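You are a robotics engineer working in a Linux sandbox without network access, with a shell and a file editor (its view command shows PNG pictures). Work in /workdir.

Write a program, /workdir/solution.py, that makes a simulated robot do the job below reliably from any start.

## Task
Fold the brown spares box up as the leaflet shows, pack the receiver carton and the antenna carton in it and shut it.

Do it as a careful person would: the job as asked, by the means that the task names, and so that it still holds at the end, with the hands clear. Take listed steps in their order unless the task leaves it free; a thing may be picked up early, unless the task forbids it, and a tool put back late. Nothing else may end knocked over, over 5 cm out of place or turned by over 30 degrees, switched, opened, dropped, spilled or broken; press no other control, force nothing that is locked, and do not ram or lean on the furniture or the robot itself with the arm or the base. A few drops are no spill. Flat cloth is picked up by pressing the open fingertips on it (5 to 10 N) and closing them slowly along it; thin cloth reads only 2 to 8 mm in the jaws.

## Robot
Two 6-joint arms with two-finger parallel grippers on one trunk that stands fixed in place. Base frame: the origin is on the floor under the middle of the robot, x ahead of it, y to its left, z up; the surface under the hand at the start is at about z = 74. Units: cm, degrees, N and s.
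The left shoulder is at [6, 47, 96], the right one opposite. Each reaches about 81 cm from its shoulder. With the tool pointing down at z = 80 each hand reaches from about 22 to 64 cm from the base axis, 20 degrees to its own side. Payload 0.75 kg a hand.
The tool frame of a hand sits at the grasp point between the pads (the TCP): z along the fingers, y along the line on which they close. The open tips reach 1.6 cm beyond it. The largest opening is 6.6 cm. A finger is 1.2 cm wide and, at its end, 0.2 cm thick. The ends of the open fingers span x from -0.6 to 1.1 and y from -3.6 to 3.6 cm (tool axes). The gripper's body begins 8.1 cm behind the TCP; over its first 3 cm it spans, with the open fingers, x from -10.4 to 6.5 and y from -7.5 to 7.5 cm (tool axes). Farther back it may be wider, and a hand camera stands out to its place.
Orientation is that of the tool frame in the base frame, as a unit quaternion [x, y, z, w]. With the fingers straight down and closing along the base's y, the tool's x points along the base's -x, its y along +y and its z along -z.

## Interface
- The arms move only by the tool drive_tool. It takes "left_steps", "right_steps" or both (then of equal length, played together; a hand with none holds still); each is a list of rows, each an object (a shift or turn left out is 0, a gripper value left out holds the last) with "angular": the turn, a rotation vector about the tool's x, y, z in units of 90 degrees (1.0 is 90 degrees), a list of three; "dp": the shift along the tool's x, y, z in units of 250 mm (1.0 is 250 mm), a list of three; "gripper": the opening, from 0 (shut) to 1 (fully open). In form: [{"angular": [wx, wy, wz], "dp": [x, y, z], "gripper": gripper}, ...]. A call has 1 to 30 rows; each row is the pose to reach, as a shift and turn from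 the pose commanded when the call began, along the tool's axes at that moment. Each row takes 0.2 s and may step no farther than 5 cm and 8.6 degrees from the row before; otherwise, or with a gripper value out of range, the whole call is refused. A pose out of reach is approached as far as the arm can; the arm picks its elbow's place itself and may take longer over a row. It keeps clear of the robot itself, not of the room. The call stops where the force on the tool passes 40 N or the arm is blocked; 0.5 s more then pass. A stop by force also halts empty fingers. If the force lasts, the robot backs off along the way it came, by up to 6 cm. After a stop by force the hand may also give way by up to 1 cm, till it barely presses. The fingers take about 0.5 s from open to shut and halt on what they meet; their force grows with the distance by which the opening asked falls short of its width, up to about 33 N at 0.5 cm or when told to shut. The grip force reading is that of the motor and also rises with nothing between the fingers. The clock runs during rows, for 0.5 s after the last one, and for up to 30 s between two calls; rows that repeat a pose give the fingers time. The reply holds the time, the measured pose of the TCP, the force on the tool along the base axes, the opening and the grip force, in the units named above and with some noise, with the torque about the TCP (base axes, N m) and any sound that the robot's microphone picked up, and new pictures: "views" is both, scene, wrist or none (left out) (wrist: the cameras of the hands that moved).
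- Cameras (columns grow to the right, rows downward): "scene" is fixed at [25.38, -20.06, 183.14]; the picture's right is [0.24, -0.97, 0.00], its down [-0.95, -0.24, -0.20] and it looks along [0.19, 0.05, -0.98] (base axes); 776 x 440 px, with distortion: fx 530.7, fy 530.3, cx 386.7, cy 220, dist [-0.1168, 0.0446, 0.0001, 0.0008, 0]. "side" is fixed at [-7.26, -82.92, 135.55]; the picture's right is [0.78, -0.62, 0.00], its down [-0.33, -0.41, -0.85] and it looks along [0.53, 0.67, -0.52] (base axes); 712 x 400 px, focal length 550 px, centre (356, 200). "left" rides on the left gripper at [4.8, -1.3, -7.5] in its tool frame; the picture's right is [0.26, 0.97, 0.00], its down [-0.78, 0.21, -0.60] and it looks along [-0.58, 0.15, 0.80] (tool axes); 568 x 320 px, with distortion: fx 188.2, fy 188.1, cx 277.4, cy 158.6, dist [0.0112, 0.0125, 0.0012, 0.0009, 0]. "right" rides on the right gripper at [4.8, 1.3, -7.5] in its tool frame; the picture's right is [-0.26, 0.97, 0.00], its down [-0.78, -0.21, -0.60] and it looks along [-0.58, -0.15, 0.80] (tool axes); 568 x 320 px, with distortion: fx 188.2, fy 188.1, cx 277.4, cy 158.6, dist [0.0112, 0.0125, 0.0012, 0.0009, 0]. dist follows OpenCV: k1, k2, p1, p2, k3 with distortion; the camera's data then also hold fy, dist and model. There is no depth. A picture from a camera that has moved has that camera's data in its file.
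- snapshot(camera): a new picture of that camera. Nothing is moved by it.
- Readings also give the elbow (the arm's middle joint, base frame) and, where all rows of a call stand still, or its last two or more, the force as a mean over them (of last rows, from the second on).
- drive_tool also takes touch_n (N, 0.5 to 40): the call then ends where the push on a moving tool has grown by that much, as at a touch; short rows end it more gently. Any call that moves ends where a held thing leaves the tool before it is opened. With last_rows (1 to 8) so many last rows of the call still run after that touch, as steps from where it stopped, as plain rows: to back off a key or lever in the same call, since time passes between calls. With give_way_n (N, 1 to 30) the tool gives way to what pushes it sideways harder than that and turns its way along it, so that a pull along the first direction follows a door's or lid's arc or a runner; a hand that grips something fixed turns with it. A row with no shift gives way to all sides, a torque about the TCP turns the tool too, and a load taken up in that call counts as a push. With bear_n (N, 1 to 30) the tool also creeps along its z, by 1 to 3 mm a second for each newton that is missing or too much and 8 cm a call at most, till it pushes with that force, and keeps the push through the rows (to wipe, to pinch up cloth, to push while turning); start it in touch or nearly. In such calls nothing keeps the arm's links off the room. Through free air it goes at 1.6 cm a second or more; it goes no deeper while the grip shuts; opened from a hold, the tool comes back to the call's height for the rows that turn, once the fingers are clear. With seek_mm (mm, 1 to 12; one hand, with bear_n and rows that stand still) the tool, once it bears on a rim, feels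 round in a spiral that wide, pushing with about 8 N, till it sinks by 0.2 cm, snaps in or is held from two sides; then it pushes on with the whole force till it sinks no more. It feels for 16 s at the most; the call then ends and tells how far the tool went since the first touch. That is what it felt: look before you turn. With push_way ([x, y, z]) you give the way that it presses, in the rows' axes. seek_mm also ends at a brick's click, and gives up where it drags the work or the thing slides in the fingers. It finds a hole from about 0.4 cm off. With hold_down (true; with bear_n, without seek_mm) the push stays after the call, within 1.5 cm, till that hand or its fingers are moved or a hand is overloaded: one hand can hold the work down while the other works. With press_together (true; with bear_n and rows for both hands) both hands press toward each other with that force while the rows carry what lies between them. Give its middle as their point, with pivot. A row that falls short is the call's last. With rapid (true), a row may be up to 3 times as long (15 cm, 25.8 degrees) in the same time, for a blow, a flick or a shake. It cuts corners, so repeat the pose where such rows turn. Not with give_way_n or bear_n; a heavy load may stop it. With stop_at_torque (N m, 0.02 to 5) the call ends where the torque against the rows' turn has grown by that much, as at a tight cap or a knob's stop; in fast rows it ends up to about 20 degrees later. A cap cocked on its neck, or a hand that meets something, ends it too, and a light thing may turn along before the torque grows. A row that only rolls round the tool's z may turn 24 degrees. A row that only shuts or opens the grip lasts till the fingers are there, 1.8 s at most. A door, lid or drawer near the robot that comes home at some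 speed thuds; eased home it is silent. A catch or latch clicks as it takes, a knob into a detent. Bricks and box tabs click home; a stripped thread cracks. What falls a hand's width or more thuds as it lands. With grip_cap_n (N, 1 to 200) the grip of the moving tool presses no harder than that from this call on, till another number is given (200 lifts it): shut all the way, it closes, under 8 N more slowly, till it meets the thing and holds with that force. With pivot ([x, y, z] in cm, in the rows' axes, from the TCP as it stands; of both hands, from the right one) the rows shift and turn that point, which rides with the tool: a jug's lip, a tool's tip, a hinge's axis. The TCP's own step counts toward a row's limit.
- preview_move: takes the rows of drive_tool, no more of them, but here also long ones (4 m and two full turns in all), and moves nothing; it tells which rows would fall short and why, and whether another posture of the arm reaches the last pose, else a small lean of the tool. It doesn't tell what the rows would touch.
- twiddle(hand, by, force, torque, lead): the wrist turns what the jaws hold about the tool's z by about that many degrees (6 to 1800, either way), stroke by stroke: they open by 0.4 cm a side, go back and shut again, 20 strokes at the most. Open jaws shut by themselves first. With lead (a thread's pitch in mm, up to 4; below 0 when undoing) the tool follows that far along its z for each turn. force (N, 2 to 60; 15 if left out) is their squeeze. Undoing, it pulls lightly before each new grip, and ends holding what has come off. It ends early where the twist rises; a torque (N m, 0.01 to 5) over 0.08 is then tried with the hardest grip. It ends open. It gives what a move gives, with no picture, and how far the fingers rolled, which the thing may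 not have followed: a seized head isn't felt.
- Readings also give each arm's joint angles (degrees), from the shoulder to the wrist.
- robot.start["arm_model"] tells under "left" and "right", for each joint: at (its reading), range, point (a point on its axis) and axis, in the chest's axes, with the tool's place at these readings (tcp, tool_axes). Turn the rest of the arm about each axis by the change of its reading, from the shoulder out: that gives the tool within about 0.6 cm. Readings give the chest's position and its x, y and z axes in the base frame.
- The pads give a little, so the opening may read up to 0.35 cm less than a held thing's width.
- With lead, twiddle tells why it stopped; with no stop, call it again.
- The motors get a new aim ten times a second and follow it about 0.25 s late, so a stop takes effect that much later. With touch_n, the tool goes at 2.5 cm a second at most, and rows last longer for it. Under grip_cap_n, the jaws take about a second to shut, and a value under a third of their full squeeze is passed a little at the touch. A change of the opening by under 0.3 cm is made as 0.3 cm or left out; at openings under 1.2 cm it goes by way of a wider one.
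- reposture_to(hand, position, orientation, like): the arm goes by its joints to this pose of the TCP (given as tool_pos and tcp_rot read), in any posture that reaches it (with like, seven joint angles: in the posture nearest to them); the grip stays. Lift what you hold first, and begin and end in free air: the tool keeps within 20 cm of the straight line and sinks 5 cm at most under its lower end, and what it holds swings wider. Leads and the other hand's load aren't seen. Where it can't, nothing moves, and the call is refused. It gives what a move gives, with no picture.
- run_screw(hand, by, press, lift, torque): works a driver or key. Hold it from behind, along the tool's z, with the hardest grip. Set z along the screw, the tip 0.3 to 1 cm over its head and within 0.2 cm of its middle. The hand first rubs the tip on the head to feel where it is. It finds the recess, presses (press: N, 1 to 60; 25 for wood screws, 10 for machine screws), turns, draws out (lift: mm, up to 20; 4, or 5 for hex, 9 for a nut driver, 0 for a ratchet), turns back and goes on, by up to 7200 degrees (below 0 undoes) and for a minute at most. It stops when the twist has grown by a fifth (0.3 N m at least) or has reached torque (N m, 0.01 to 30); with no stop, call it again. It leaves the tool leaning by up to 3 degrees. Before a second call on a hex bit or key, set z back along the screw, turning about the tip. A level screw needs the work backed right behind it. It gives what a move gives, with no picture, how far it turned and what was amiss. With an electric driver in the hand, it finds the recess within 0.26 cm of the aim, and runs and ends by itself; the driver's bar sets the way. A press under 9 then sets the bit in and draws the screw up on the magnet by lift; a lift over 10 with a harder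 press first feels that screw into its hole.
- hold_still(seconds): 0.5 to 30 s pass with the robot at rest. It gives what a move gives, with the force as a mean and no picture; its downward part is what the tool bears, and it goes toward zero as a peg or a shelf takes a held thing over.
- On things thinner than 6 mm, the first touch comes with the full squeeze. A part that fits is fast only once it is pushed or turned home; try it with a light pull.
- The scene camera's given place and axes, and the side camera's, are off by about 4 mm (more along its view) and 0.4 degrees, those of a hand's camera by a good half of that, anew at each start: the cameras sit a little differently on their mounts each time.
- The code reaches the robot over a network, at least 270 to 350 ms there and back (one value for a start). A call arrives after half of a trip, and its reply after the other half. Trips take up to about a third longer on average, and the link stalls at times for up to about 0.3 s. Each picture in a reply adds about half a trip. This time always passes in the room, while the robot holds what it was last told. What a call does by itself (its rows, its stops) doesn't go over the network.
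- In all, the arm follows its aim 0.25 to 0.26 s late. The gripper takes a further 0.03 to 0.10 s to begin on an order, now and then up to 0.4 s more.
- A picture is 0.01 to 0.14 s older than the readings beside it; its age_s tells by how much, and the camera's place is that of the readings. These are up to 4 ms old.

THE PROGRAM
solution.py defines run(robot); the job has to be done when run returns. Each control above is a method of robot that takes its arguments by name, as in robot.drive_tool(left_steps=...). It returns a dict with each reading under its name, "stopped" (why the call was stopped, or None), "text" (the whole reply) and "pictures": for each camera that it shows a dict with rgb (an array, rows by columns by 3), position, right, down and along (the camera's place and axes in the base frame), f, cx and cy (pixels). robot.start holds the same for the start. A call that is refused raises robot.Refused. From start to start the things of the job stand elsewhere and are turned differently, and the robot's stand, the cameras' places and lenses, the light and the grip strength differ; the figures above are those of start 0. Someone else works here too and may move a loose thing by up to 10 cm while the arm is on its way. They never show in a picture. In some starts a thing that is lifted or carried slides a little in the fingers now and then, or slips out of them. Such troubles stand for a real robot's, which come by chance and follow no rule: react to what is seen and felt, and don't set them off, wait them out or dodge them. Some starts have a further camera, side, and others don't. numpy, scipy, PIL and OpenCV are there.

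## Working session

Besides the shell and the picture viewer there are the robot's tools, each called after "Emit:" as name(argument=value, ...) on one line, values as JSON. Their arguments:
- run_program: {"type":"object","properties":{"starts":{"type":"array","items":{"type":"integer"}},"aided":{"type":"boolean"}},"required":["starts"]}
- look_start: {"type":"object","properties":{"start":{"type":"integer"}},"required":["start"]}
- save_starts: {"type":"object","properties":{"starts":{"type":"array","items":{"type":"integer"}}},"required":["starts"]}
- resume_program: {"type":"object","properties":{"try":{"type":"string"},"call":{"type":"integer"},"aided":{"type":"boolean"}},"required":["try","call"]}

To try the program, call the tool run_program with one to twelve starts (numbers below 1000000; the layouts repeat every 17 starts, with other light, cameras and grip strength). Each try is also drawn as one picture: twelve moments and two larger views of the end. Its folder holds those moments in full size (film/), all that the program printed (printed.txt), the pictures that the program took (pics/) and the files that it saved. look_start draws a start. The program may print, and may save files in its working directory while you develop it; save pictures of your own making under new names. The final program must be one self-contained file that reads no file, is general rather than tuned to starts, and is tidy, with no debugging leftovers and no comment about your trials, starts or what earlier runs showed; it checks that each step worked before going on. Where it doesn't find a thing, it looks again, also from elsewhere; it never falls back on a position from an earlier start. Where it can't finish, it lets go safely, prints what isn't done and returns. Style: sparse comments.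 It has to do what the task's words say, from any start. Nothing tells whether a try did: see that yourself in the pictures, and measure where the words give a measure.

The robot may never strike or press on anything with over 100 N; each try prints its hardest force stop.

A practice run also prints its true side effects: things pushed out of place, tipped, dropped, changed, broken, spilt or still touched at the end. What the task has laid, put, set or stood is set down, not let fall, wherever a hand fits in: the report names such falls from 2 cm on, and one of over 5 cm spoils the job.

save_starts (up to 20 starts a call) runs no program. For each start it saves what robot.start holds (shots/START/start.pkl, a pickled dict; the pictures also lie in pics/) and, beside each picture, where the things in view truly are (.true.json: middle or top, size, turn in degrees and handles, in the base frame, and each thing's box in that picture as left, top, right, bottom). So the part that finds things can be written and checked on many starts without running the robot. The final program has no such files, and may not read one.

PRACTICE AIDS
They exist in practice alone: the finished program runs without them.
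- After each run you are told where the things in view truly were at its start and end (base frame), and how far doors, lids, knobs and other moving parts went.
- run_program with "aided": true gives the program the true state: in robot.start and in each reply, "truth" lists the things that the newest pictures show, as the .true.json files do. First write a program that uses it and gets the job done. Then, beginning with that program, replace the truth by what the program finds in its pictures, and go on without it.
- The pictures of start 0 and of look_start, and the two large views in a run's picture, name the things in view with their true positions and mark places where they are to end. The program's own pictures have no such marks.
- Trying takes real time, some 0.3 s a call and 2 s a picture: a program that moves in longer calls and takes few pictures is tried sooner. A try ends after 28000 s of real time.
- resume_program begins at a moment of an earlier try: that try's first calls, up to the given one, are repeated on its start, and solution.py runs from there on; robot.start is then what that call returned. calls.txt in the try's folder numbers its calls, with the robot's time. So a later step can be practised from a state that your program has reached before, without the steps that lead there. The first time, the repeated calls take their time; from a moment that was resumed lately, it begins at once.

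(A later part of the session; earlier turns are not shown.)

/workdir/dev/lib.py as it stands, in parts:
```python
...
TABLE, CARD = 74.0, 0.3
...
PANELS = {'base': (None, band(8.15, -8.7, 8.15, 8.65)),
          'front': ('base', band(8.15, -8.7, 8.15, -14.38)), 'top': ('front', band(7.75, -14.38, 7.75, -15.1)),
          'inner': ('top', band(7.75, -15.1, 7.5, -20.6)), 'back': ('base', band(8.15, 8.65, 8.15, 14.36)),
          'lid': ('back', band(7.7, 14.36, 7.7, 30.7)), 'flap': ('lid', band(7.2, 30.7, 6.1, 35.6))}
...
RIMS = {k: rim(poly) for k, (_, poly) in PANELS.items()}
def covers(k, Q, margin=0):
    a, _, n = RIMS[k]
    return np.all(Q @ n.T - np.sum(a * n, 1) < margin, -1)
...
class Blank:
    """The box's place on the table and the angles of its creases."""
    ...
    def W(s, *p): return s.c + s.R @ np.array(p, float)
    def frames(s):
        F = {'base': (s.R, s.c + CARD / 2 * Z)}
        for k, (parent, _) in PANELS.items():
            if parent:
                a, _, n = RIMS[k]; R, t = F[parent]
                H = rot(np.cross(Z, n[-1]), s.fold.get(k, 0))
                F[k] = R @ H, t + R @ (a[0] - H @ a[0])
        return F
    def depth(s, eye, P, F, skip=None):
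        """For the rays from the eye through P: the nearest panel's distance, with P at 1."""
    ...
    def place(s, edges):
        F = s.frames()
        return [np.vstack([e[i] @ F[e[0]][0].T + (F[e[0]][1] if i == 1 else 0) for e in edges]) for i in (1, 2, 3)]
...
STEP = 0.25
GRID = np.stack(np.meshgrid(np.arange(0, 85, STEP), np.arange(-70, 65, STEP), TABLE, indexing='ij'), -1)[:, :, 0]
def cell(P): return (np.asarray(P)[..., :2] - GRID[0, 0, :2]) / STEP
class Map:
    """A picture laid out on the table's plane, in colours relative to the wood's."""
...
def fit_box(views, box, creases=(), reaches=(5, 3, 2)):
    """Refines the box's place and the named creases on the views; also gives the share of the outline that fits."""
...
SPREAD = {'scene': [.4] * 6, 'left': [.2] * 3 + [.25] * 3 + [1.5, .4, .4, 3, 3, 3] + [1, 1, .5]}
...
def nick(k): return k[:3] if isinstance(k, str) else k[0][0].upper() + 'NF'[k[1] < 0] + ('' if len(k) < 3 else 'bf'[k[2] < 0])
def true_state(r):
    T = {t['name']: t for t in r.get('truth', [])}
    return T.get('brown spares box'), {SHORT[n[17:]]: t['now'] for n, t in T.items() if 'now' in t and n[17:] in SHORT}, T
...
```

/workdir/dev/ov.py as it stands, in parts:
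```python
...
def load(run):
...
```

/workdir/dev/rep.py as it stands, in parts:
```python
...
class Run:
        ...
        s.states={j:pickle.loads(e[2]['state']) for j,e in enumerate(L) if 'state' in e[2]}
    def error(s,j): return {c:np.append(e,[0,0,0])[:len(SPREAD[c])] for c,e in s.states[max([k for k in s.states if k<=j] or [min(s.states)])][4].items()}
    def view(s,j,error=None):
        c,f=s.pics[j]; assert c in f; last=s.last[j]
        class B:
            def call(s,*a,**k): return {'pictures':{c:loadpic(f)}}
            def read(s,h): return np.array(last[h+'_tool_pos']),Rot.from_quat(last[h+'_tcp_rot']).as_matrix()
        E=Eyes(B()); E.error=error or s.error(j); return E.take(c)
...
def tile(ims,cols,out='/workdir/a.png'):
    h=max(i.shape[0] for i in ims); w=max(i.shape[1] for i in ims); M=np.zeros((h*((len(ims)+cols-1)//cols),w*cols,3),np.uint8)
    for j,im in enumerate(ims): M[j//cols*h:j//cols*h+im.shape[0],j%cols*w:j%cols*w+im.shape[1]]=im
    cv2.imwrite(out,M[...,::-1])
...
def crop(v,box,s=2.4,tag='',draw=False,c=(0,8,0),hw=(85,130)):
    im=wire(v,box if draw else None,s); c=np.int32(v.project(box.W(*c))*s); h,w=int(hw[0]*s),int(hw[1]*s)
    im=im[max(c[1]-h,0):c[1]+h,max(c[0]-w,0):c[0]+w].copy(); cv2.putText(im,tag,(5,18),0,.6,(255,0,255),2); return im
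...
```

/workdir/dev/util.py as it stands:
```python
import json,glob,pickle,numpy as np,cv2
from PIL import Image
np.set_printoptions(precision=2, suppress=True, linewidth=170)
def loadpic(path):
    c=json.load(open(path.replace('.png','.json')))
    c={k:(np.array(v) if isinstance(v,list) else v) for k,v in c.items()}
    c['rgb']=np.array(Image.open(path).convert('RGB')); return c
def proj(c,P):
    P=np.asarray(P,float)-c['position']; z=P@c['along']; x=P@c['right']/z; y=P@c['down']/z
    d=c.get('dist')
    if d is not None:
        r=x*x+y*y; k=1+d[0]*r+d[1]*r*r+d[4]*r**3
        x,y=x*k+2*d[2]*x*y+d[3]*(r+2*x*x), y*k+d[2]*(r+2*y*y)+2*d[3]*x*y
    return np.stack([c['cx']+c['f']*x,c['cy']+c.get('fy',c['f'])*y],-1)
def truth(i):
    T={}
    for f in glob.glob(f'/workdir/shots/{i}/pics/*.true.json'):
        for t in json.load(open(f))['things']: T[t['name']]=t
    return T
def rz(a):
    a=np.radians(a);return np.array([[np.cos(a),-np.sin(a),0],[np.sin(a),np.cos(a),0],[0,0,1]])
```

View /workdir/a.png

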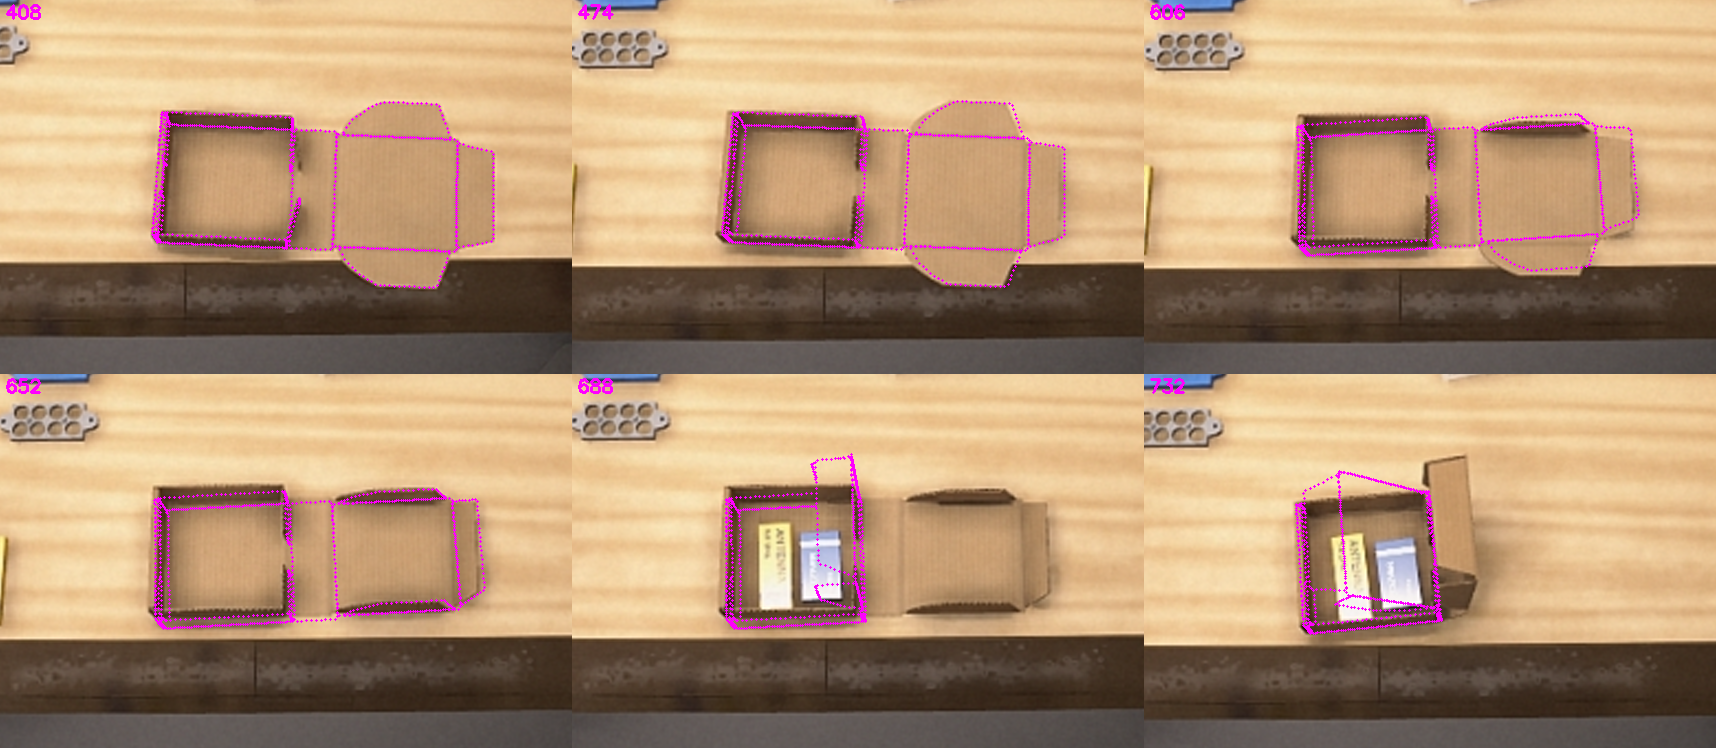

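```bash
cd /workdir; cat > dev/data.py <<'EOF'
# collects scene pictures with the true box: list of (tag, view, truth Blank (folds carried forward), believed Blank)
from rep import *
def looks(name, prev=None):
    r=Run(name); fold=dict(prev or {}); out=[]
    later=[true_state(e[2])[1] for e in r.L]
    for j,e in enumerate(r.L):
        b,f,_=true_state(e[2]); fold.update(f)
        if j in r.pics and r.pics[j][0]=='scene' and b and 'box' in e[2]:
            out.append((f'{name}/{j}', r.view(j), Blank(*b['centre'][:2],b['yaw']%360,fold), set(f)))
    return out
EOF
cd dev; python3 - <<'EOF'
from data import *
for n in ('046_start0','046_start13','050_start13','045_start0','045_start13'):
    D=looks(n); print(n,[d[0].split('/')[1] for d in D])
import glob
for n in ('035','036','037','038','041','042','043','044'):
    L=pickle.load(open(glob.glob(f'../runs/{n}*/log.pkl')[0],'rb')); print(n,len(L),[ (j) for j,e in enumerate(L) if 'scene' in e[2]['cams'] and e[0]!='start'], [ (j,len(pickle.loads(e[2]['state']))) for j,e in enumerate(L) if 'state' in e[2]][:2])
EOF
```

```text
046_start0 ['4', '32', '80', '91', '102', '118', '128', '129', '174', '191', '212', '237', '247', '268', '293', '304', '323', '346']
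046_start13 ['4', '31', '75', '85', '103', '104', '150', '161', '177', '196', '221', '242', '267', '278', '297', '320', '343', '397']
050_start13 ['408', '431', '443', '455', '474', '484', '488', '498', '510', '531', '555', '567', '585', '606', '630', '652', '688', '699', '701', '705', '714', '717', '719', '722', '726', '732']
045_start0 ['4', '32']
045_start13 ['4', '31']
035 344 [343] [(321, 7), (333, 7)]
036 371 [355] [(355, 7)]
037 445 [373, 393, 412, 444] [(373, 7), (393, 7)]
038 502 [450, 459, 461, 463, 470, 472, 481, 501] [(450, 7), (472, 7)]
041 514 [450, 469, 474, 476, 478, 485, 487, 496, 513] [(450, 7), (469, 7)]
042 559 [522, 524, 526, 528, 530, 532, 536, 540, 542, 544, 546, 550, 553, 556, 558] [(530, 7), (553, 7)]
043 562 [522, 525, 527, 530, 532, 534, 538, 542, 544, 546, 548, 552, 556, 559, 561] [(532, 7), (556, 7)]
044 562 [534, 538, 542, 544, 546, 548, 552, 556, 559, 561] [(556, 7)]
```

```bash
cd /workdir/dev; python3 - <<'EOF'
import re
t=open('rep.py').read()
t=t.replace("def error(s,j): return {c:np.append(e,[0,0,0])[:len(SPREAD[c])] for c,e in s.states[max([k for k in s.states if k<=j] or [min(s.states)])][4].items()}",
"def error(s,j): return {c:np.append(e,[0,0,0])[:len(SPREAD[c])] for c,e in s.states[max([k for k in s.states if k<=j] or [min(s.states)])][4].items()}")
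open('rep.py','w').write(t)
t=open('data.py').read()
t=t.replace(" and b and 'box' in e[2]:"," and b and (every or 'box' in e[2]):").replace("prev=None","prev=None, every=False")
open('data.py','w').write(t)
EOF
python3 - <<'EOF'
from data import *
TRAY={('side',1):89,('side',-1):89,'front':90,'top':85,'inner':95,('ear',1,-1):90,('ear',-1,-1):90,('ear',1,1):75,('ear',-1,1):75}
D=[]
for n,js in (('046_start0',(129,191,237,268,304,323,346)),('046_start13',(104,150,177,221,242,297,320,343)),('050_start13',(408,431,443,474,498,531,555,585,606,630,652,688,732))):
    D+=[d for d in looks(n) if int(d[0].split('/')[1]) in js]
for n,js,f in (('035',(343,),TRAY),('037',(373,393,412,444),TRAY),('038',(501,),{**TRAY,('wing',1):88,('wing',-1):90}),('041',(469,496,513),{**TRAY,('wing',1):88,('wing',-1):90}),('044',(561,),{**TRAY,('wing',1):88,('wing',-1):90})):
    D+=[d for d in looks(n,f,True) if int(d[0].split('/')[1]) in js]
for d in D: print(d[0],round(d[2].x,1),round(d[2].y,1),d[2].yaw,' '.join(f'{nick(k)}={a:.0f}' for k,a in d[2].fold.items() if abs(a)>1.5))
pickle.dump(D,open('/tmp/D.pkl','wb'))
tile([crop(d[1],d[2],1.6,d[0],hw=(75,135)) for d in D if d[0][:3]!='050'][2:],4)
EOF
```

```text
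046_start0/129 38.3 -7.5 190.0 
046_start0/191 38.2 -8.4 184.0 
046_start0/237 37.3 -9.0 183.0 SF=74
046_start0/268 38.7 -7.4 182.0 SN=21 SF=73
046_start0/304 37.6 -0.3 183.0 SN=78 SF=73
046_start0/323 37.7 -0.7 182.0 SN=78 inn=14 SF=73
046_start0/346 38.0 -1.0 182.0 SN=73 ENb=80 inn=14 SF=68 EFb=79
046_start13/104 39.6 -7.7 174.0 
046_start13/150 39.6 -7.7 174.0 
046_start13/177 39.0 -8.2 178.0 
046_start13/221 38.4 -8.6 177.0 SF=75
046_start13/242 39.0 -8.5 176.0 SN=21 SF=75
046_start13/297 38.5 -1.0 177.0 SN=77 SF=75 inn=14
046_start13/320 38.5 -1.2 177.0 ENb=79 SN=74 EFb=80 SF=69 inn=14
046_start13/343 38.5 -1.2 177.0 ENb=79 SN=74 EFb=80 SF=68 ENf=80 EFf=78 inn=14
050_start13/408 38.8 -1.4 177.0 inn=89 top=90 ENf=90 ENb=77 fro=90 EFb=78 SF=89 SN=89 EFf=90
050_start13/431 38.7 -1.4 177.0 inn=89 top=90 ENf=90 ENb=89 fro=90 EFb=90 SF=89 SN=89 EFf=90
050_start13/443 39.6 8.0 177.0 inn=89 top=90 ENf=90 ENb=89 fro=90 EFb=89 SF=89 SN=89 EFf=90
050_start13/474 39.4 8.2 177.0 fla=21 inn=89 top=90 ENf=90 ENb=88 fro=90 EFb=89 SF=89 SN=89 EFf=90
050_start13/498 39.5 8.2 177.0 fla=22 inn=89 top=90 ENf=90 ENb=89 fro=90 EFb=90 SF=89 SN=89 EFf=90
050_start13/531 39.1 8.0 176.0 fla=22 inn=89 WF=19 top=90 ENf=90 ENb=89 fro=90 EFb=90 SF=89 SN=89 EFf=90
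050_start13/555 39.4 7.8 175.0 fla=22 inn=89 WF=91 top=90 ENf=90 ENb=89 fro=90 EFb=90 SF=89 SN=89 EFf=90
050_start13/585 39.1 8.5 179.0 fla=22 inn=89 WF=91 top=90 ENf=90 ENb=89 fro=90 EFb=89 SF=89 SN=89 EFf=90
050_start13/606 39.5 8.7 179.0 fla=22 WN=21 inn=89 WF=91 top=90 ENf=90 ENb=89 fro=90 EFb=89 SF=89 SN=89 EFf=90
050_start13/630 39.5 8.7 180.0 fla=22 WN=94 inn=89 WF=91 top=90 ENf=90 ENb=89 fro=90 EFb=89 SF=89 SN=89 EFf=90
050_start13/652 39.5 8.5 180.0 fla=54 WN=94 inn=89 WF=91 top=90 ENf=90 ENb=89 fro=90 EFb=89 SF=89 SN=89 EFf=90
050_start13/688 39.4 8.5 180.0 fla=54 WN=94 inn=89 WF=91 top=90 ENf=90 ENb=89 fro=90 EFb=89 SF=89 SN=89 EFf=90
050_start13/732 38.9 5.6 185.0 fla=73 WN=92 lid=39 inn=88 WF=89 top=91 ENf=90 ENb=89 fro=90 bac=82 EFb=89 SF=89 SN=89 EFf=90
035/343 39.1 -2.2 177.0 SN=89 SF=89 fro=90 top=81 inn=99 ENf=90 EFf=90 ENb=76 EFb=71
037/373 40.1 5.6 177.0 SN=89 SF=89 fro=90 top=81 inn=99 ENf=90 EFf=90 ENb=76 EFb=71 fla=21
037/393 40.6 5.9 177.0 SN=89 SF=89 fro=90 top=81 inn=98 ENf=90 EFf=90 ENb=76 EFb=71 fla=21 WN=20
037/412 40.4 6.0 176.0 SN=89 SF=89 fro=90 top=81 inn=98 ENf=90 EFf=90 ENb=76 EFb=71 fla=21 WN=20 WF=13
037/444 40.5 5.6 176.0 SN=89 SF=89 fro=90 top=81 inn=98 ENf=90 EFf=90 ENb=76 EFb=73 fla=21 WN=88 WF=90
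038/501 40.7 5.4 175.0 SN=89 SF=89 fro=90 top=82 inn=97 ENf=90 EFf=90 ENb=76 EFb=75 WN=88 WF=90 lid=4 fla=57
041/469 40.6 5.5 176.0 SN=89 SF=89 fro=90 top=83 inn=96 ENf=91 EFf=90 ENb=91 EFb=90 WN=88 WF=90 fla=21
041/496 40.6 5.4 175.0 SN=89 SF=89 fro=90 top=84 inn=95 ENf=90 EFf=90 ENb=91 EFb=90 WN=88 WF=90 fla=22
041/513 40.5 5.6 175.0 SN=89 SF=89 fro=90 top=84 inn=95 ENf=90 EFf=90 ENb=91 EFb=90 WN=88 WF=90 fla=56
044/561 40.8 6.1 175.0 SN=90 SF=90 fro=90 top=85 inn=94 ENf=90 EFf=90 ENb=90 EFb=90 WN=88 WF=89 lid=94 bac=88 fla=85
```

View /workdir/a.png

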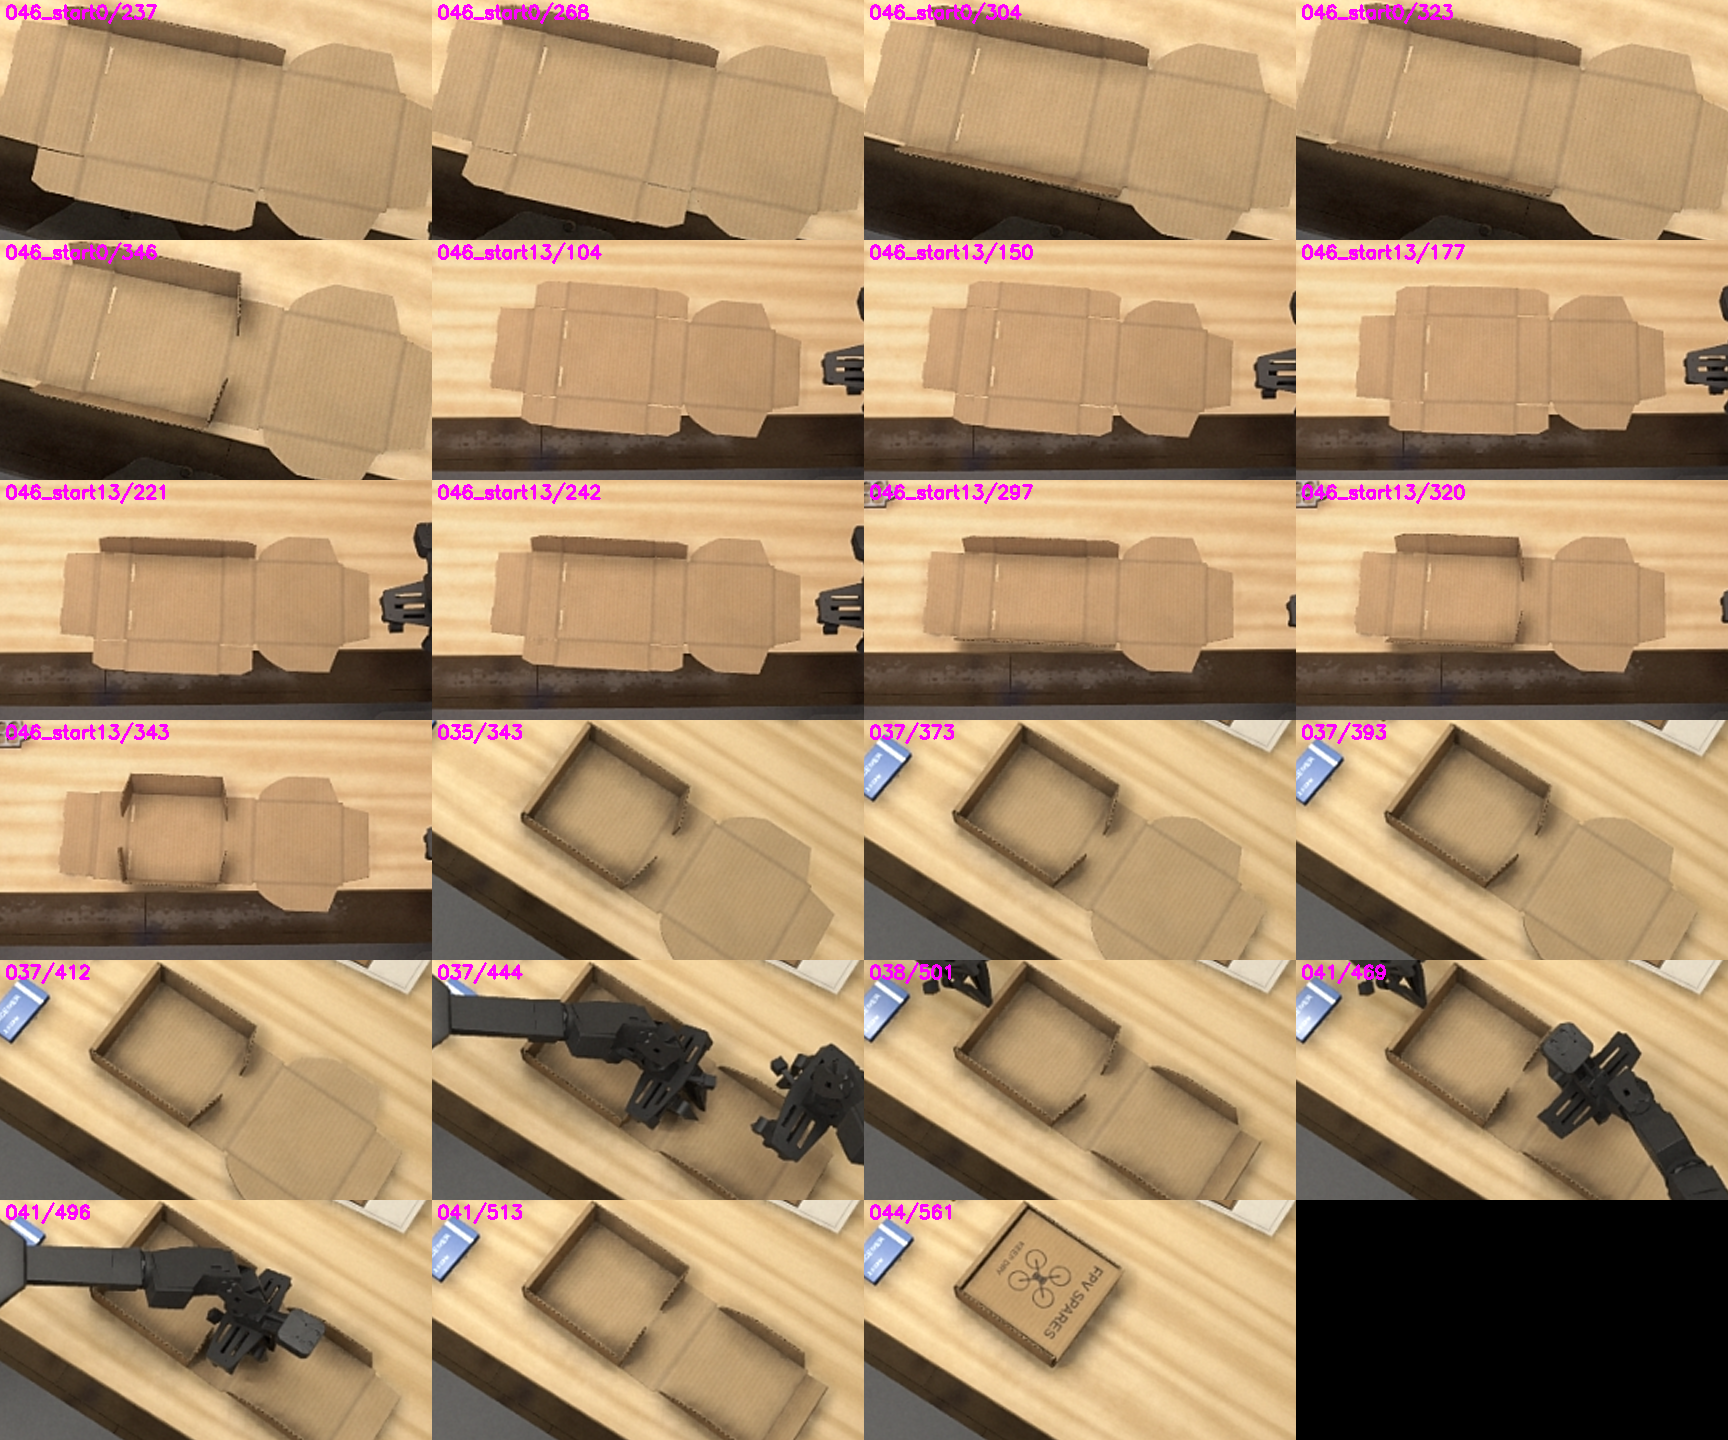

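```bash
cd /workdir/dev; cat > shade.py <<'EOF'
RAYS = GRID + np.random.default_rng(0).uniform(-0.5, 0.5, GRID.shape) * [STEP, STEP, 0]
def render(box, eye, ids=None):
    """The box's brightness (log, relative to the table) on the table's grid as seen from the eye."""
    tone = np.zeros(GRID.shape[:2], np.float32); nearest = np.full(tone.shape, np.inf)
    for i, (k, (R, t)) in enumerate(box.frames().items()):
        a, _, n = RIMS[k]; C = a @ R.T + t - eye
        C = cell(eye + C * (TABLE - eye[2]) / C[:, 2:]).astype(int)
        part = tuple(map(slice, np.maximum(C.min(0) - 2, 0), np.maximum(C.max(0) + 4, 0)))
        N = np.vstack([Z, -Z, n]) @ R.T; rate = (RAYS[part] - eye) @ N.T
        m = (np.r_[CARD / 2, CARD / 2, np.sum(a * n, 1)] + N @ (t - eye)) / rate
        enter = np.where(rate < 0, m, 0); depth = enter.max(-1)
        hit = (depth < np.where(rate > 0, m, np.inf).min(-1)) & (depth < nearest[part])
        shade = np.r_[-0.22, -0.4, [-0.6] * len(n)] - 0.6 * (1 - np.maximum(N[:, 2], 0)) ** 1.5
        nearest[part][hit] = depth[hit]; tone[part][hit] = shade[enter.argmax(-1)[hit]]
        if ids is not None: ids[0][part][hit] = i * 10 + enter.argmax(-1)[hit]; ids[1].update({i * 10 + j: (k, j, N[j]) for j in range(len(N))})
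    return tone
EOF
python3 - <<'EOF'
from data import *
exec(open('shade.py').read())
import time
D=pickle.load(open('/tmp/D.pkl','rb')); ims=[]
for tag,v,b,_ in D:
    if tag not in ('046_start0/346','046_start13/343','050_start13/652','050_start13/606','041/513','037/412','044/561','050_start13/732'): continue
    if 'start13' in tag: b=Blank(b.x+.3,b.y-.2,b.yaw,b.fold)
    ids=[np.full(GRID.shape[:2],-1),{}]; t0=time.time(); T=render(b,v.p,ids); dt=time.time()-t0; M=Map(v); out=[]
    for i,(k,j,N) in ids[1].items():
        m=cv2.erode((ids[0]==i).astype(np.uint8),np.ones((3,3)))>0
        if m.sum()>8: out.append(f'{nick(k)}{j} nz{N[2]:.2f}:{np.median(M.lum[m]):.2f}')
    print(tag,round(dt,3),v.p,' '.join(out))
    c=cell(b.W(0,8,0)).astype(int); f=lambda A:np.uint8(np.clip((A[c[0]-70:c[0]+70,c[1]-125:c[1]+125]+1.5)*150,0,255))[::-1,::-1]
    im=np.vstack([f(M.lum),f(cv2.GaussianBlur(T,(0,0),.7))]); ims.append(cv2.resize(np.dstack([im]*3),None,fx=1.6,fy=1.6))
tile(ims,4)
EOF
```

```text
046_start0/346 0.008 [ 25.63 -20.22 182.95] bas0 nz1.00:-0.22 fro0 nz1.00:-0.22 top0 nz1.00:-0.26 inn0 nz0.97:-0.20 bac0 nz1.00:-0.29 lid0 nz1.00:-0.25 fla0 nz1.00:-0.27 SN0 nz0.29:-0.57 WN0 nz1.00:-0.28 ENf0 nz0.29:-0.90 SF0 nz0.37:-0.61 WF0 nz1.00:-0.22 EFf0 nz0.37:-0.53
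046_start13/343 0.007 [  1.75 -10.85 225.88] bas0 nz1.00:-0.21 fro0 nz1.00:-0.20 top0 nz1.00:-0.25 inn0 nz0.97:-0.19 bac0 nz1.00:-0.24 lid0 nz1.00:-0.23 fla0 nz1.00:-0.25 WN0 nz1.00:-0.26 ENf0 nz0.05:-0.81 SF0 nz0.37:-0.56 WF0 nz1.00:-0.21 EFf0 nz0.08:-0.89
050_start13/606 0.006 [  1.75 -10.85 225.88] bas0 nz1.00:-0.26 top1 nz1.00:-0.29 inn1 nz0.02:-0.99 bac0 nz1.00:-0.24 lid0 nz1.00:-0.22 fla0 nz0.93:-0.23 SN1 nz-0.01:-1.02 WN0 nz0.93:-0.24 SF0 nz0.01:-0.87 WF0 nz-0.02:-0.89
050_start13/652 0.006 [  1.75 -10.85 225.88] bas0 nz1.00:-0.25 top1 nz1.00:-0.32 inn1 nz0.02:-0.95 bac0 nz1.00:-0.24 lid0 nz1.00:-0.23 fla0 nz0.59:-0.36 SN1 nz-0.01:-1.02 WN1 nz0.06:-0.99 SF0 nz0.01:-0.88 WF0 nz-0.02:-0.90
050_start13/732 0.007 [  1.75 -10.85 225.88] bas0 nz1.00:-0.56 top1 nz1.00:-0.28 inn1 nz0.02:-1.04 lid1 nz0.51:-0.44 fla1 nz0.97:-0.14 SN1 nz-0.01:-1.02 WN1 nz-0.01:-0.21 SF0 nz0.01:-1.23
037/412 0.007 [ 12.01  -6.11 172.62] bas0 nz1.00:-0.26 top1 nz0.99:-0.23 inn1 nz0.02:-1.00 bac0 nz1.00:-0.25 lid0 nz1.00:-0.21 fla0 nz0.94:-0.22 SN1 nz-0.02:-0.72 WN0 nz0.94:-0.24 SF0 nz0.02:-0.76 WF0 nz0.97:-0.21
041/513 0.007 [ 12.01  -6.11 172.62] bas0 nz1.00:-0.27 top1 nz0.99:-0.23 inn1 nz0.02:-1.03 bac0 nz1.00:-0.25 lid0 nz1.00:-0.24 fla0 nz0.56:-0.35 SN1 nz-0.02:-0.73 WN1 nz-0.04:-0.82 SF0 nz0.02:-0.80 WF0 nz0.00:-0.78
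044/561 0.006 [ 12.01  -6.11 172.62] top1 nz0.99:-0.25 lid1 nz1.00:-0.23 SN1 nz-0.01:-0.72<string>:13: RuntimeWarning: invalid value encountered in power
<stdin>:13: RuntimeWarning: invalid value encountered in cast
```

View /workdir/a.png

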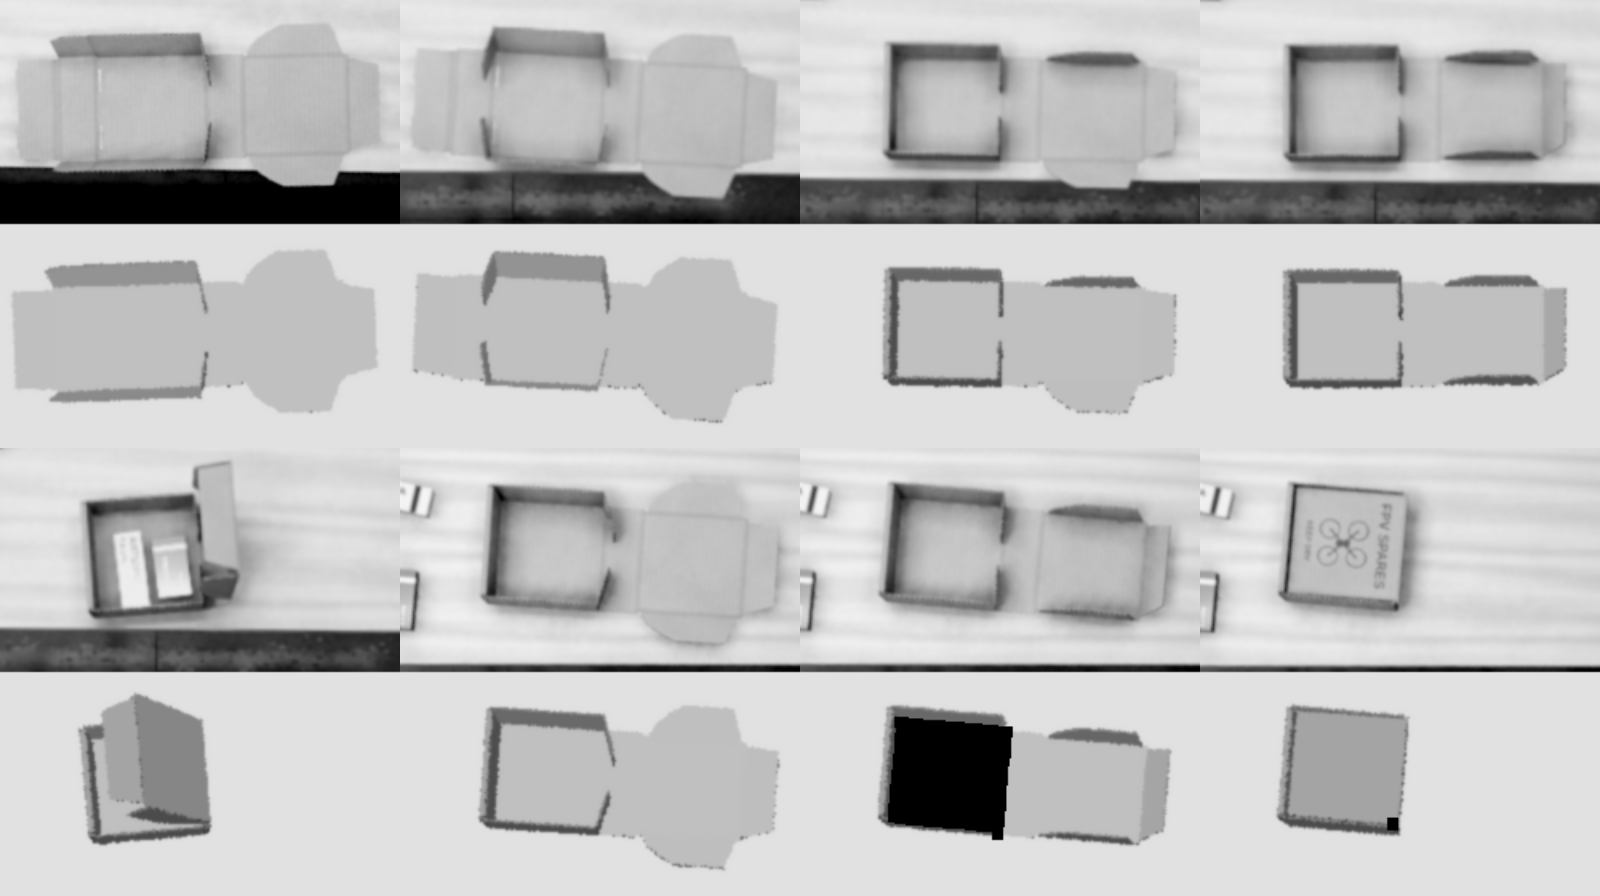

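```bash
cd /workdir/dev; cat > shade.py <<'EOF'
RAYS = GRID + np.random.default_rng(0).uniform(-0.5, 0.5, GRID.shape) * [STEP, STEP, 0]
CUT = {k: ~np.any([covers(j, (a + b) / 2 + 0.05 * n, 0.01) for j in PANELS], 0) for k, (a, b, n) in RIMS.items()}
def render(box, eye):
    """The box's brightness (log, relative to the table) on the table's grid as seen from the eye."""
    tone = np.zeros(GRID.shape[:2], np.float32); nearest = np.full(tone.shape, np.inf)
    for k, (R, t) in box.frames().items():
        a, _, n = RIMS[k]; C = a @ R.T + t - eye
        C = cell(eye + C * (TABLE - eye[2]) / C[:, 2:]).astype(int)
        part = tuple(map(slice, np.maximum(C.min(0) - 2, 0), np.maximum(C.max(0) + 4, 0)))
        N = np.vstack([Z, -Z, n]) @ R.T; rate = (RAYS[part] - eye) @ N.T
        m = (np.r_[CARD / 2, CARD / 2, np.sum(a * n, 1)] + N @ (t - eye)) / rate
        enter = np.where(rate < 0, m, 0); depth = enter.max(-1)
        hit = (depth < np.where(rate > 0, m, np.inf).min(-1)) & (depth < nearest[part])
        shade = np.where(np.r_[0, 0, CUT[k]], CUTTONE, -0.23 - 0.65 * np.clip(1 - N[:, 2], 0, 1) ** 1.7)
        nearest[part][hit] = depth[hit]; tone[part][hit] = shade[enter.argmax(-1)[hit]]
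    return tone
CUTTONE = -0.8; SOFT = 0.06; SIG = 1.2
def slopes(L, sigma):
    L = cv2.GaussianBlur(L, (0, 0), sigma); G = np.dstack([cv2.Sobel(L, -1, 1, 0), cv2.Sobel(L, -1, 0, 1)]) / 8
    return G / (np.sqrt(np.sum(G * G, -1, keepdims=True)) + SOFT)
class Sight:
    """A picture of the table, to be matched with drawings of the box."""
    def __init__(s, view):
        M = Map(view); s.eye = view.p
        s.edge = GRID[np.argmax(np.mean((M.warm & (M.lum > -0.4))[:, 80:-80], 1) > 0.35), 0, 0]
        s.clear = cv2.erode((M.seen & (GRID[..., 0] > s.edge)).astype(np.float32), np.ones((7, 7)))[..., None]
        s.slopes = slopes(M.lum.astype(np.float32), SIG) * s.clear
    def drawn(s, box): return slopes(render(box, s.eye), np.hypot(SIG, 0.8))
    def shifted(s, box, reach):
        """The best match (1 is perfect) of the box within reach of its place, and that place."""
        G = s.drawn(box); x, y, w, h = cv2.boundingRect(np.uint8(G.any(-1))); r = int(reach / STEP)
        near = cv2.copyMakeBorder(s.slopes, r, r, r, r, cv2.BORDER_CONSTANT)[y:y + h + 2 * r, x:x + w + 2 * r]
        S = cv2.matchTemplate(near, G[y:y + h, x:x + w], cv2.TM_CCORR) / np.sum(G * G)
        i, j = np.add(np.unravel_index(np.argmax(S[1:-1, 1:-1]), (2 * r - 1,) * 2), 1)
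        return S[i, j], box.x + (i - r + summit(*S[i - 1:i + 2, j])) * STEP, box.y + (j - r + summit(*S[i, j - 1:j + 2])) * STEP, box.yaw
    def find(s, box, reach, turn):
        for reach, turn, step in (reach, turn, 3), (1.5, 3, 1), (0.8, 0.8, 0.2):
            score, *place = max(s.shifted(Blank(box.x, box.y, box.yaw + a, box.fold), reach) for a in np.arange(-turn, turn + 0.01, step))
            box = Blank(*place, box.fold)
        return box, score
    def misfit(s, box): return np.sum((s.drawn(box) * s.clear - s.slopes) ** 2)
    def angles(s, box, k, angles): return np.array([s.misfit(Blank(box.x, box.y, box.yaw, {**box.fold, k: a})) for a in angles])
def summit(a, b, c): return np.clip((a - c) / min(2 * (a - 2 * b + c), -1e-9), -1, 1)
EOF
cat > t1.py <<'EOF'
from data import *
exec(open('shade.py').read())
import time
D=pickle.load(open('/tmp/D.pkl','rb'))
for a in sys.argv[1:]: exec(a)
E={}
for tag,v,b,_ in D:
    if tag[-3:]=='732': continue
    t0=time.time(); S=Sight(v); f,sc=S.find(Blank(b.x+3,b.y-2,b.yaw+5,b.fold),12,12)
    old,_=fit_box([v],b); e=[f.x-b.x,f.y-b.y,f.yaw-b.yaw]; E.setdefault(tag.split('/')[0][3:],[]).append(e)
    if len(sys.argv)<2: print(tag,np.array(e),round(float(sc),2),'old',np.array([old.x-b.x,old.y-b.y,old.yaw-b.yaw]),round(time.time()-t0,1),S.edge)
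for k,e in E.items(): print(k,np.mean(e,0),np.std(e,0))
EOF
python3 t1.py
```

```text
046_start0/129 [ 0.61 -0.69 -0.8 ] 0.55 old [ 0.67 -0.66 -1.11] 0.6 29.0
046_start0/191 [ 0.81 -0.65 -0.8 ] 0.47 old [ 0.62 -0.66 -0.45] 0.5 28.0
046_start0/237 [ 0.49 -0.63 -1.2 ] 0.6 old [ 0.59 -0.59 -1.17] 0.5 26.5
046_start0/268 [ 0.46 -0.66 -1.2 ] 0.66 old [ 0.56 -0.65 -0.74] 0.5 27.5
046_start0/304 [ 0.65 -0.67 -1.  ] 0.54 old [ 0.71 -0.64 -1.16] 0.5 29.75
046_start0/323 [ 0.75 -0.65 -0.8 ] 0.55 old [ 0.76 -0.62 -0.8 ] 0.5 29.75
046_start0/346 [ 0.68 -0.65 -0.8 ] 0.61 old [ 0.71 -0.63 -0.82] 0.5 29.25
046_start13/104 [ 0.2  -0.13  0.6 ] 0.46 old [ 0.27 -0.17  0.17] 0.5 27.0
046_start13/150 [ 0.21 -0.13  0.6 ] 0.46 old [ 0.26 -0.17  0.2 ] 0.5 27.0
046_start13/177 [ 0.3  -0.12  0.  ] 0.46 old [ 0.3  -0.17 -0.29] 0.5 26.25
046_start13/221 [ 0.17 -0.28 -0.2 ] 0.63 old [ 0.25 -0.26 -0.37] 0.5 25.75
046_start13/242 [ 0.15 -0.12  0.2 ] 0.65 old [ 0.21 -0.17  0.01] 0.5 27.0
046_start13/297 [ 0.11 -0.19  0.  ] 0.61 old [ 0.33 -0.21 -0.26] 0.5 28.75
046_start13/320 [ 0.08 -0.24  0.2 ] 0.6 old [ 0.32 -0.2  -0.25] 0.5 28.75
046_start13/343 [ 0.16 -0.31  0.4 ] 0.66 old [ 0.33 -0.19 -0.22] 0.5 28.75
050_start13/408 [ 0.09 -0.25  0.2 ] 0.84 old [ 0.22 -0.26 -0.32] 0.5 29.0
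050_start13/431 [ 0.14 -0.32  0.2 ] 0.85 old [ 0.29 -0.24 -0.37] 0.5 28.75
050_start13/443 [ 0.11 -0.28  0.2 ] 0.86 old [ 0.32 -0.18 -0.25] 0.5 28.75
050_start13/474 [ 0.17 -0.25  0.4 ] 0.83 old [ 0.34 -0.83 -0.08] 0.5 28.75
050_start13/498 [ 0.18 -0.33  0.2 ] 0.83 old [ 0.35 -0.93 -0.1 ] 0.5 28.75
050_start13/531 [ 0.15 -0.25  0.8 ] 0.83 old [ 0.32 -0.47  0.37] 0.5 28.75
050_start13/555 [ 0.1  -0.27  0.  ] 0.84 old [ 0.31 -0.27 -0.21] 0.5 28.75
050_start13/585 [ 0.23 -0.37 -0.8 ] 0.86 old [ 0.38 -0.37 -0.56] 0.5 28.75
050_start13/606 [ 0.14 -0.33 -0.2 ] 0.84 old [ 0.35 -0.32 -0.13] 0.5 28.75
050_start13/630 [ 0.16 -0.34 -0.2 ] 0.91 old [ 0.37 -0.35 -0.34] 0.5 29.0
050_start13/652 [ 0.14 -0.31  0.2 ] 0.9 old [ 0.38 -0.31 -0.07] 0.5 29.0
050_start13/688 [ 0.1  -0.29 -0.2 ] 0.87 old [ 0.36 -0.27 -0.31] 0.5 29.0
035/343 [-0.29 -0.26  0.4 ] 0.8 old [-0.1  -0.04  0.1 ] 0.5 23.5
037/373 [-0.26 -0.3   0.  ] 0.79 old [-0.14 -0.06  0.37] 0.5 23.5
037/393 [-0.4  -0.31  0.2 ] 0.79 old [-0.2  -0.1   0.42] 0.5 23.5
037/412 [-0.38 -0.35 -0.2 ] 0.79 old [-0.19 -0.14  0.25] 0.5 23.5
037/444 [-0.28 -0.28  0.  ] 0.56 old [-0.13 -0.05  0.04] 0.5 23.5
038/501 [-0.37 -0.26  0.4 ] 0.78 old [-0.21 -0.01  0.39] 0.5 23.5
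041/469 [-0.39 -0.41  0.  ] 0.64 old [-0.21 -0.09 -0.32] 0.5 23.5
041/496 [-0.28 -0.41  0.  ] 0.63 old [-0.14 -0.09  0.03] 0.5 23.5
041/513 [-0.27 -0.33  0.  ] 0.82 old [-0.12 -0.08  0.06] 0.5 23.5
044/561 [-0.2  -0.21 -0.2 ] 0.89 old [-0.23 -0.91  0.13] 0.5 23.5
_start0 [ 0.64 -0.66 -0.94] [0.12 0.02 0.18]
_start13 [ 0.15 -0.25  0.13] [0.05 0.08 0.35]
 [-0.31 -0.31  0.06] [0.06 0.06 0.2 ]
```

```bash
cd /workdir/dev; cat > t1.py <<'EOF'
from data import *
exec(open('shade.py').read())
import time
D=pickle.load(open('/tmp/D.pkl','rb'))
REF={'_start0':(.66,-.64,-.85),'_start13':(.31,-.24,-.18),'':(-.16,-.08,.15)}
def test(verbose=False):
    E={}
    for tag,v,b,_ in D:
        if tag[-3:] in ('732','444','469','496'): continue
        S=Sight(v); g=tag.split('/')[0][3:]; f,sc=S.find(Blank(b.x+.6,b.y-.4,b.yaw,b.fold),2,0)
        e=np.array([f.x-b.x,f.y-b.y,f.yaw-b.yaw])-REF[g]; E.setdefault(g+('T' if b.fold.get('front',0)>45 else ''),[]).append(e)
        if verbose: print(tag,e,round(float(sc),2))
    print(' '.join(f'{k} {np.mean(e,0)}{np.std(e,0)}' for k,e in E.items()))
for a in sys.argv[1:]: exec(a); print(a); test()
EOF
python3 t1.py "SIG=0.7" "SOFT=0.2" "SOFT=0.03" "SOFT=0.06;CUTTONE=-0.5" "CUTTONE=-1.0"
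```

```text
SIG=0.7
_start0 [-0.04 -0.    0.08][0.1  0.02 0.27] _start13 [-0.09  0.06  0.28][0.05 0.06 0.24] _start13T [-0.12 -0.03  0.06][0.03 0.04 0.26] T [-0.13 -0.16 -0.06][0.06 0.04 0.34]
SOFT=0.2
_start0 [-0.02  0.01  0.02][0.08 0.02 0.22] _start13 [-0.06  0.06  0.16][0.06 0.06 0.19] _start13T [-0.12 -0.01  0.2 ][0.04 0.03 0.21] T [-0.1  -0.12 -0.01][0.06 0.04 0.28]
SOFT=0.03
_start0 [-0.08 -0.04  0.31][0.15 0.04 0.28] _start13 [-0.09  0.05  0.25][0.07 0.06 0.2 ] _start13T [-0.14 -0.05  0.13][0.03 0.04 0.23] T [-0.14 -0.18 -0.12][0.05 0.05 0.36]
SOFT=0.06;CUTTONE=-0.5
_start0 [ 0.02  0.02 -0.06][0.08 0.04 0.34] _start13 [-0.07  0.06  0.18][0.03 0.05 0.2 ] _start13T [-0.07 -0.01  0.1 ][0.04 0.03 0.25] T [-0.07 -0.16 -0.04][0.05 0.04 0.26]
CUTTONE=-1.0
_start0 [-0.07 -0.01  0.16][0.11 0.04 0.32] _start13 [-0.11  0.05  0.43][0.09 0.06 0.19] _start13T [-0.2  -0.05  0.3 ][0.04 0.04 0.28] T [-0.17 -0.16  0.08][0.06 0.04 0.17]
```

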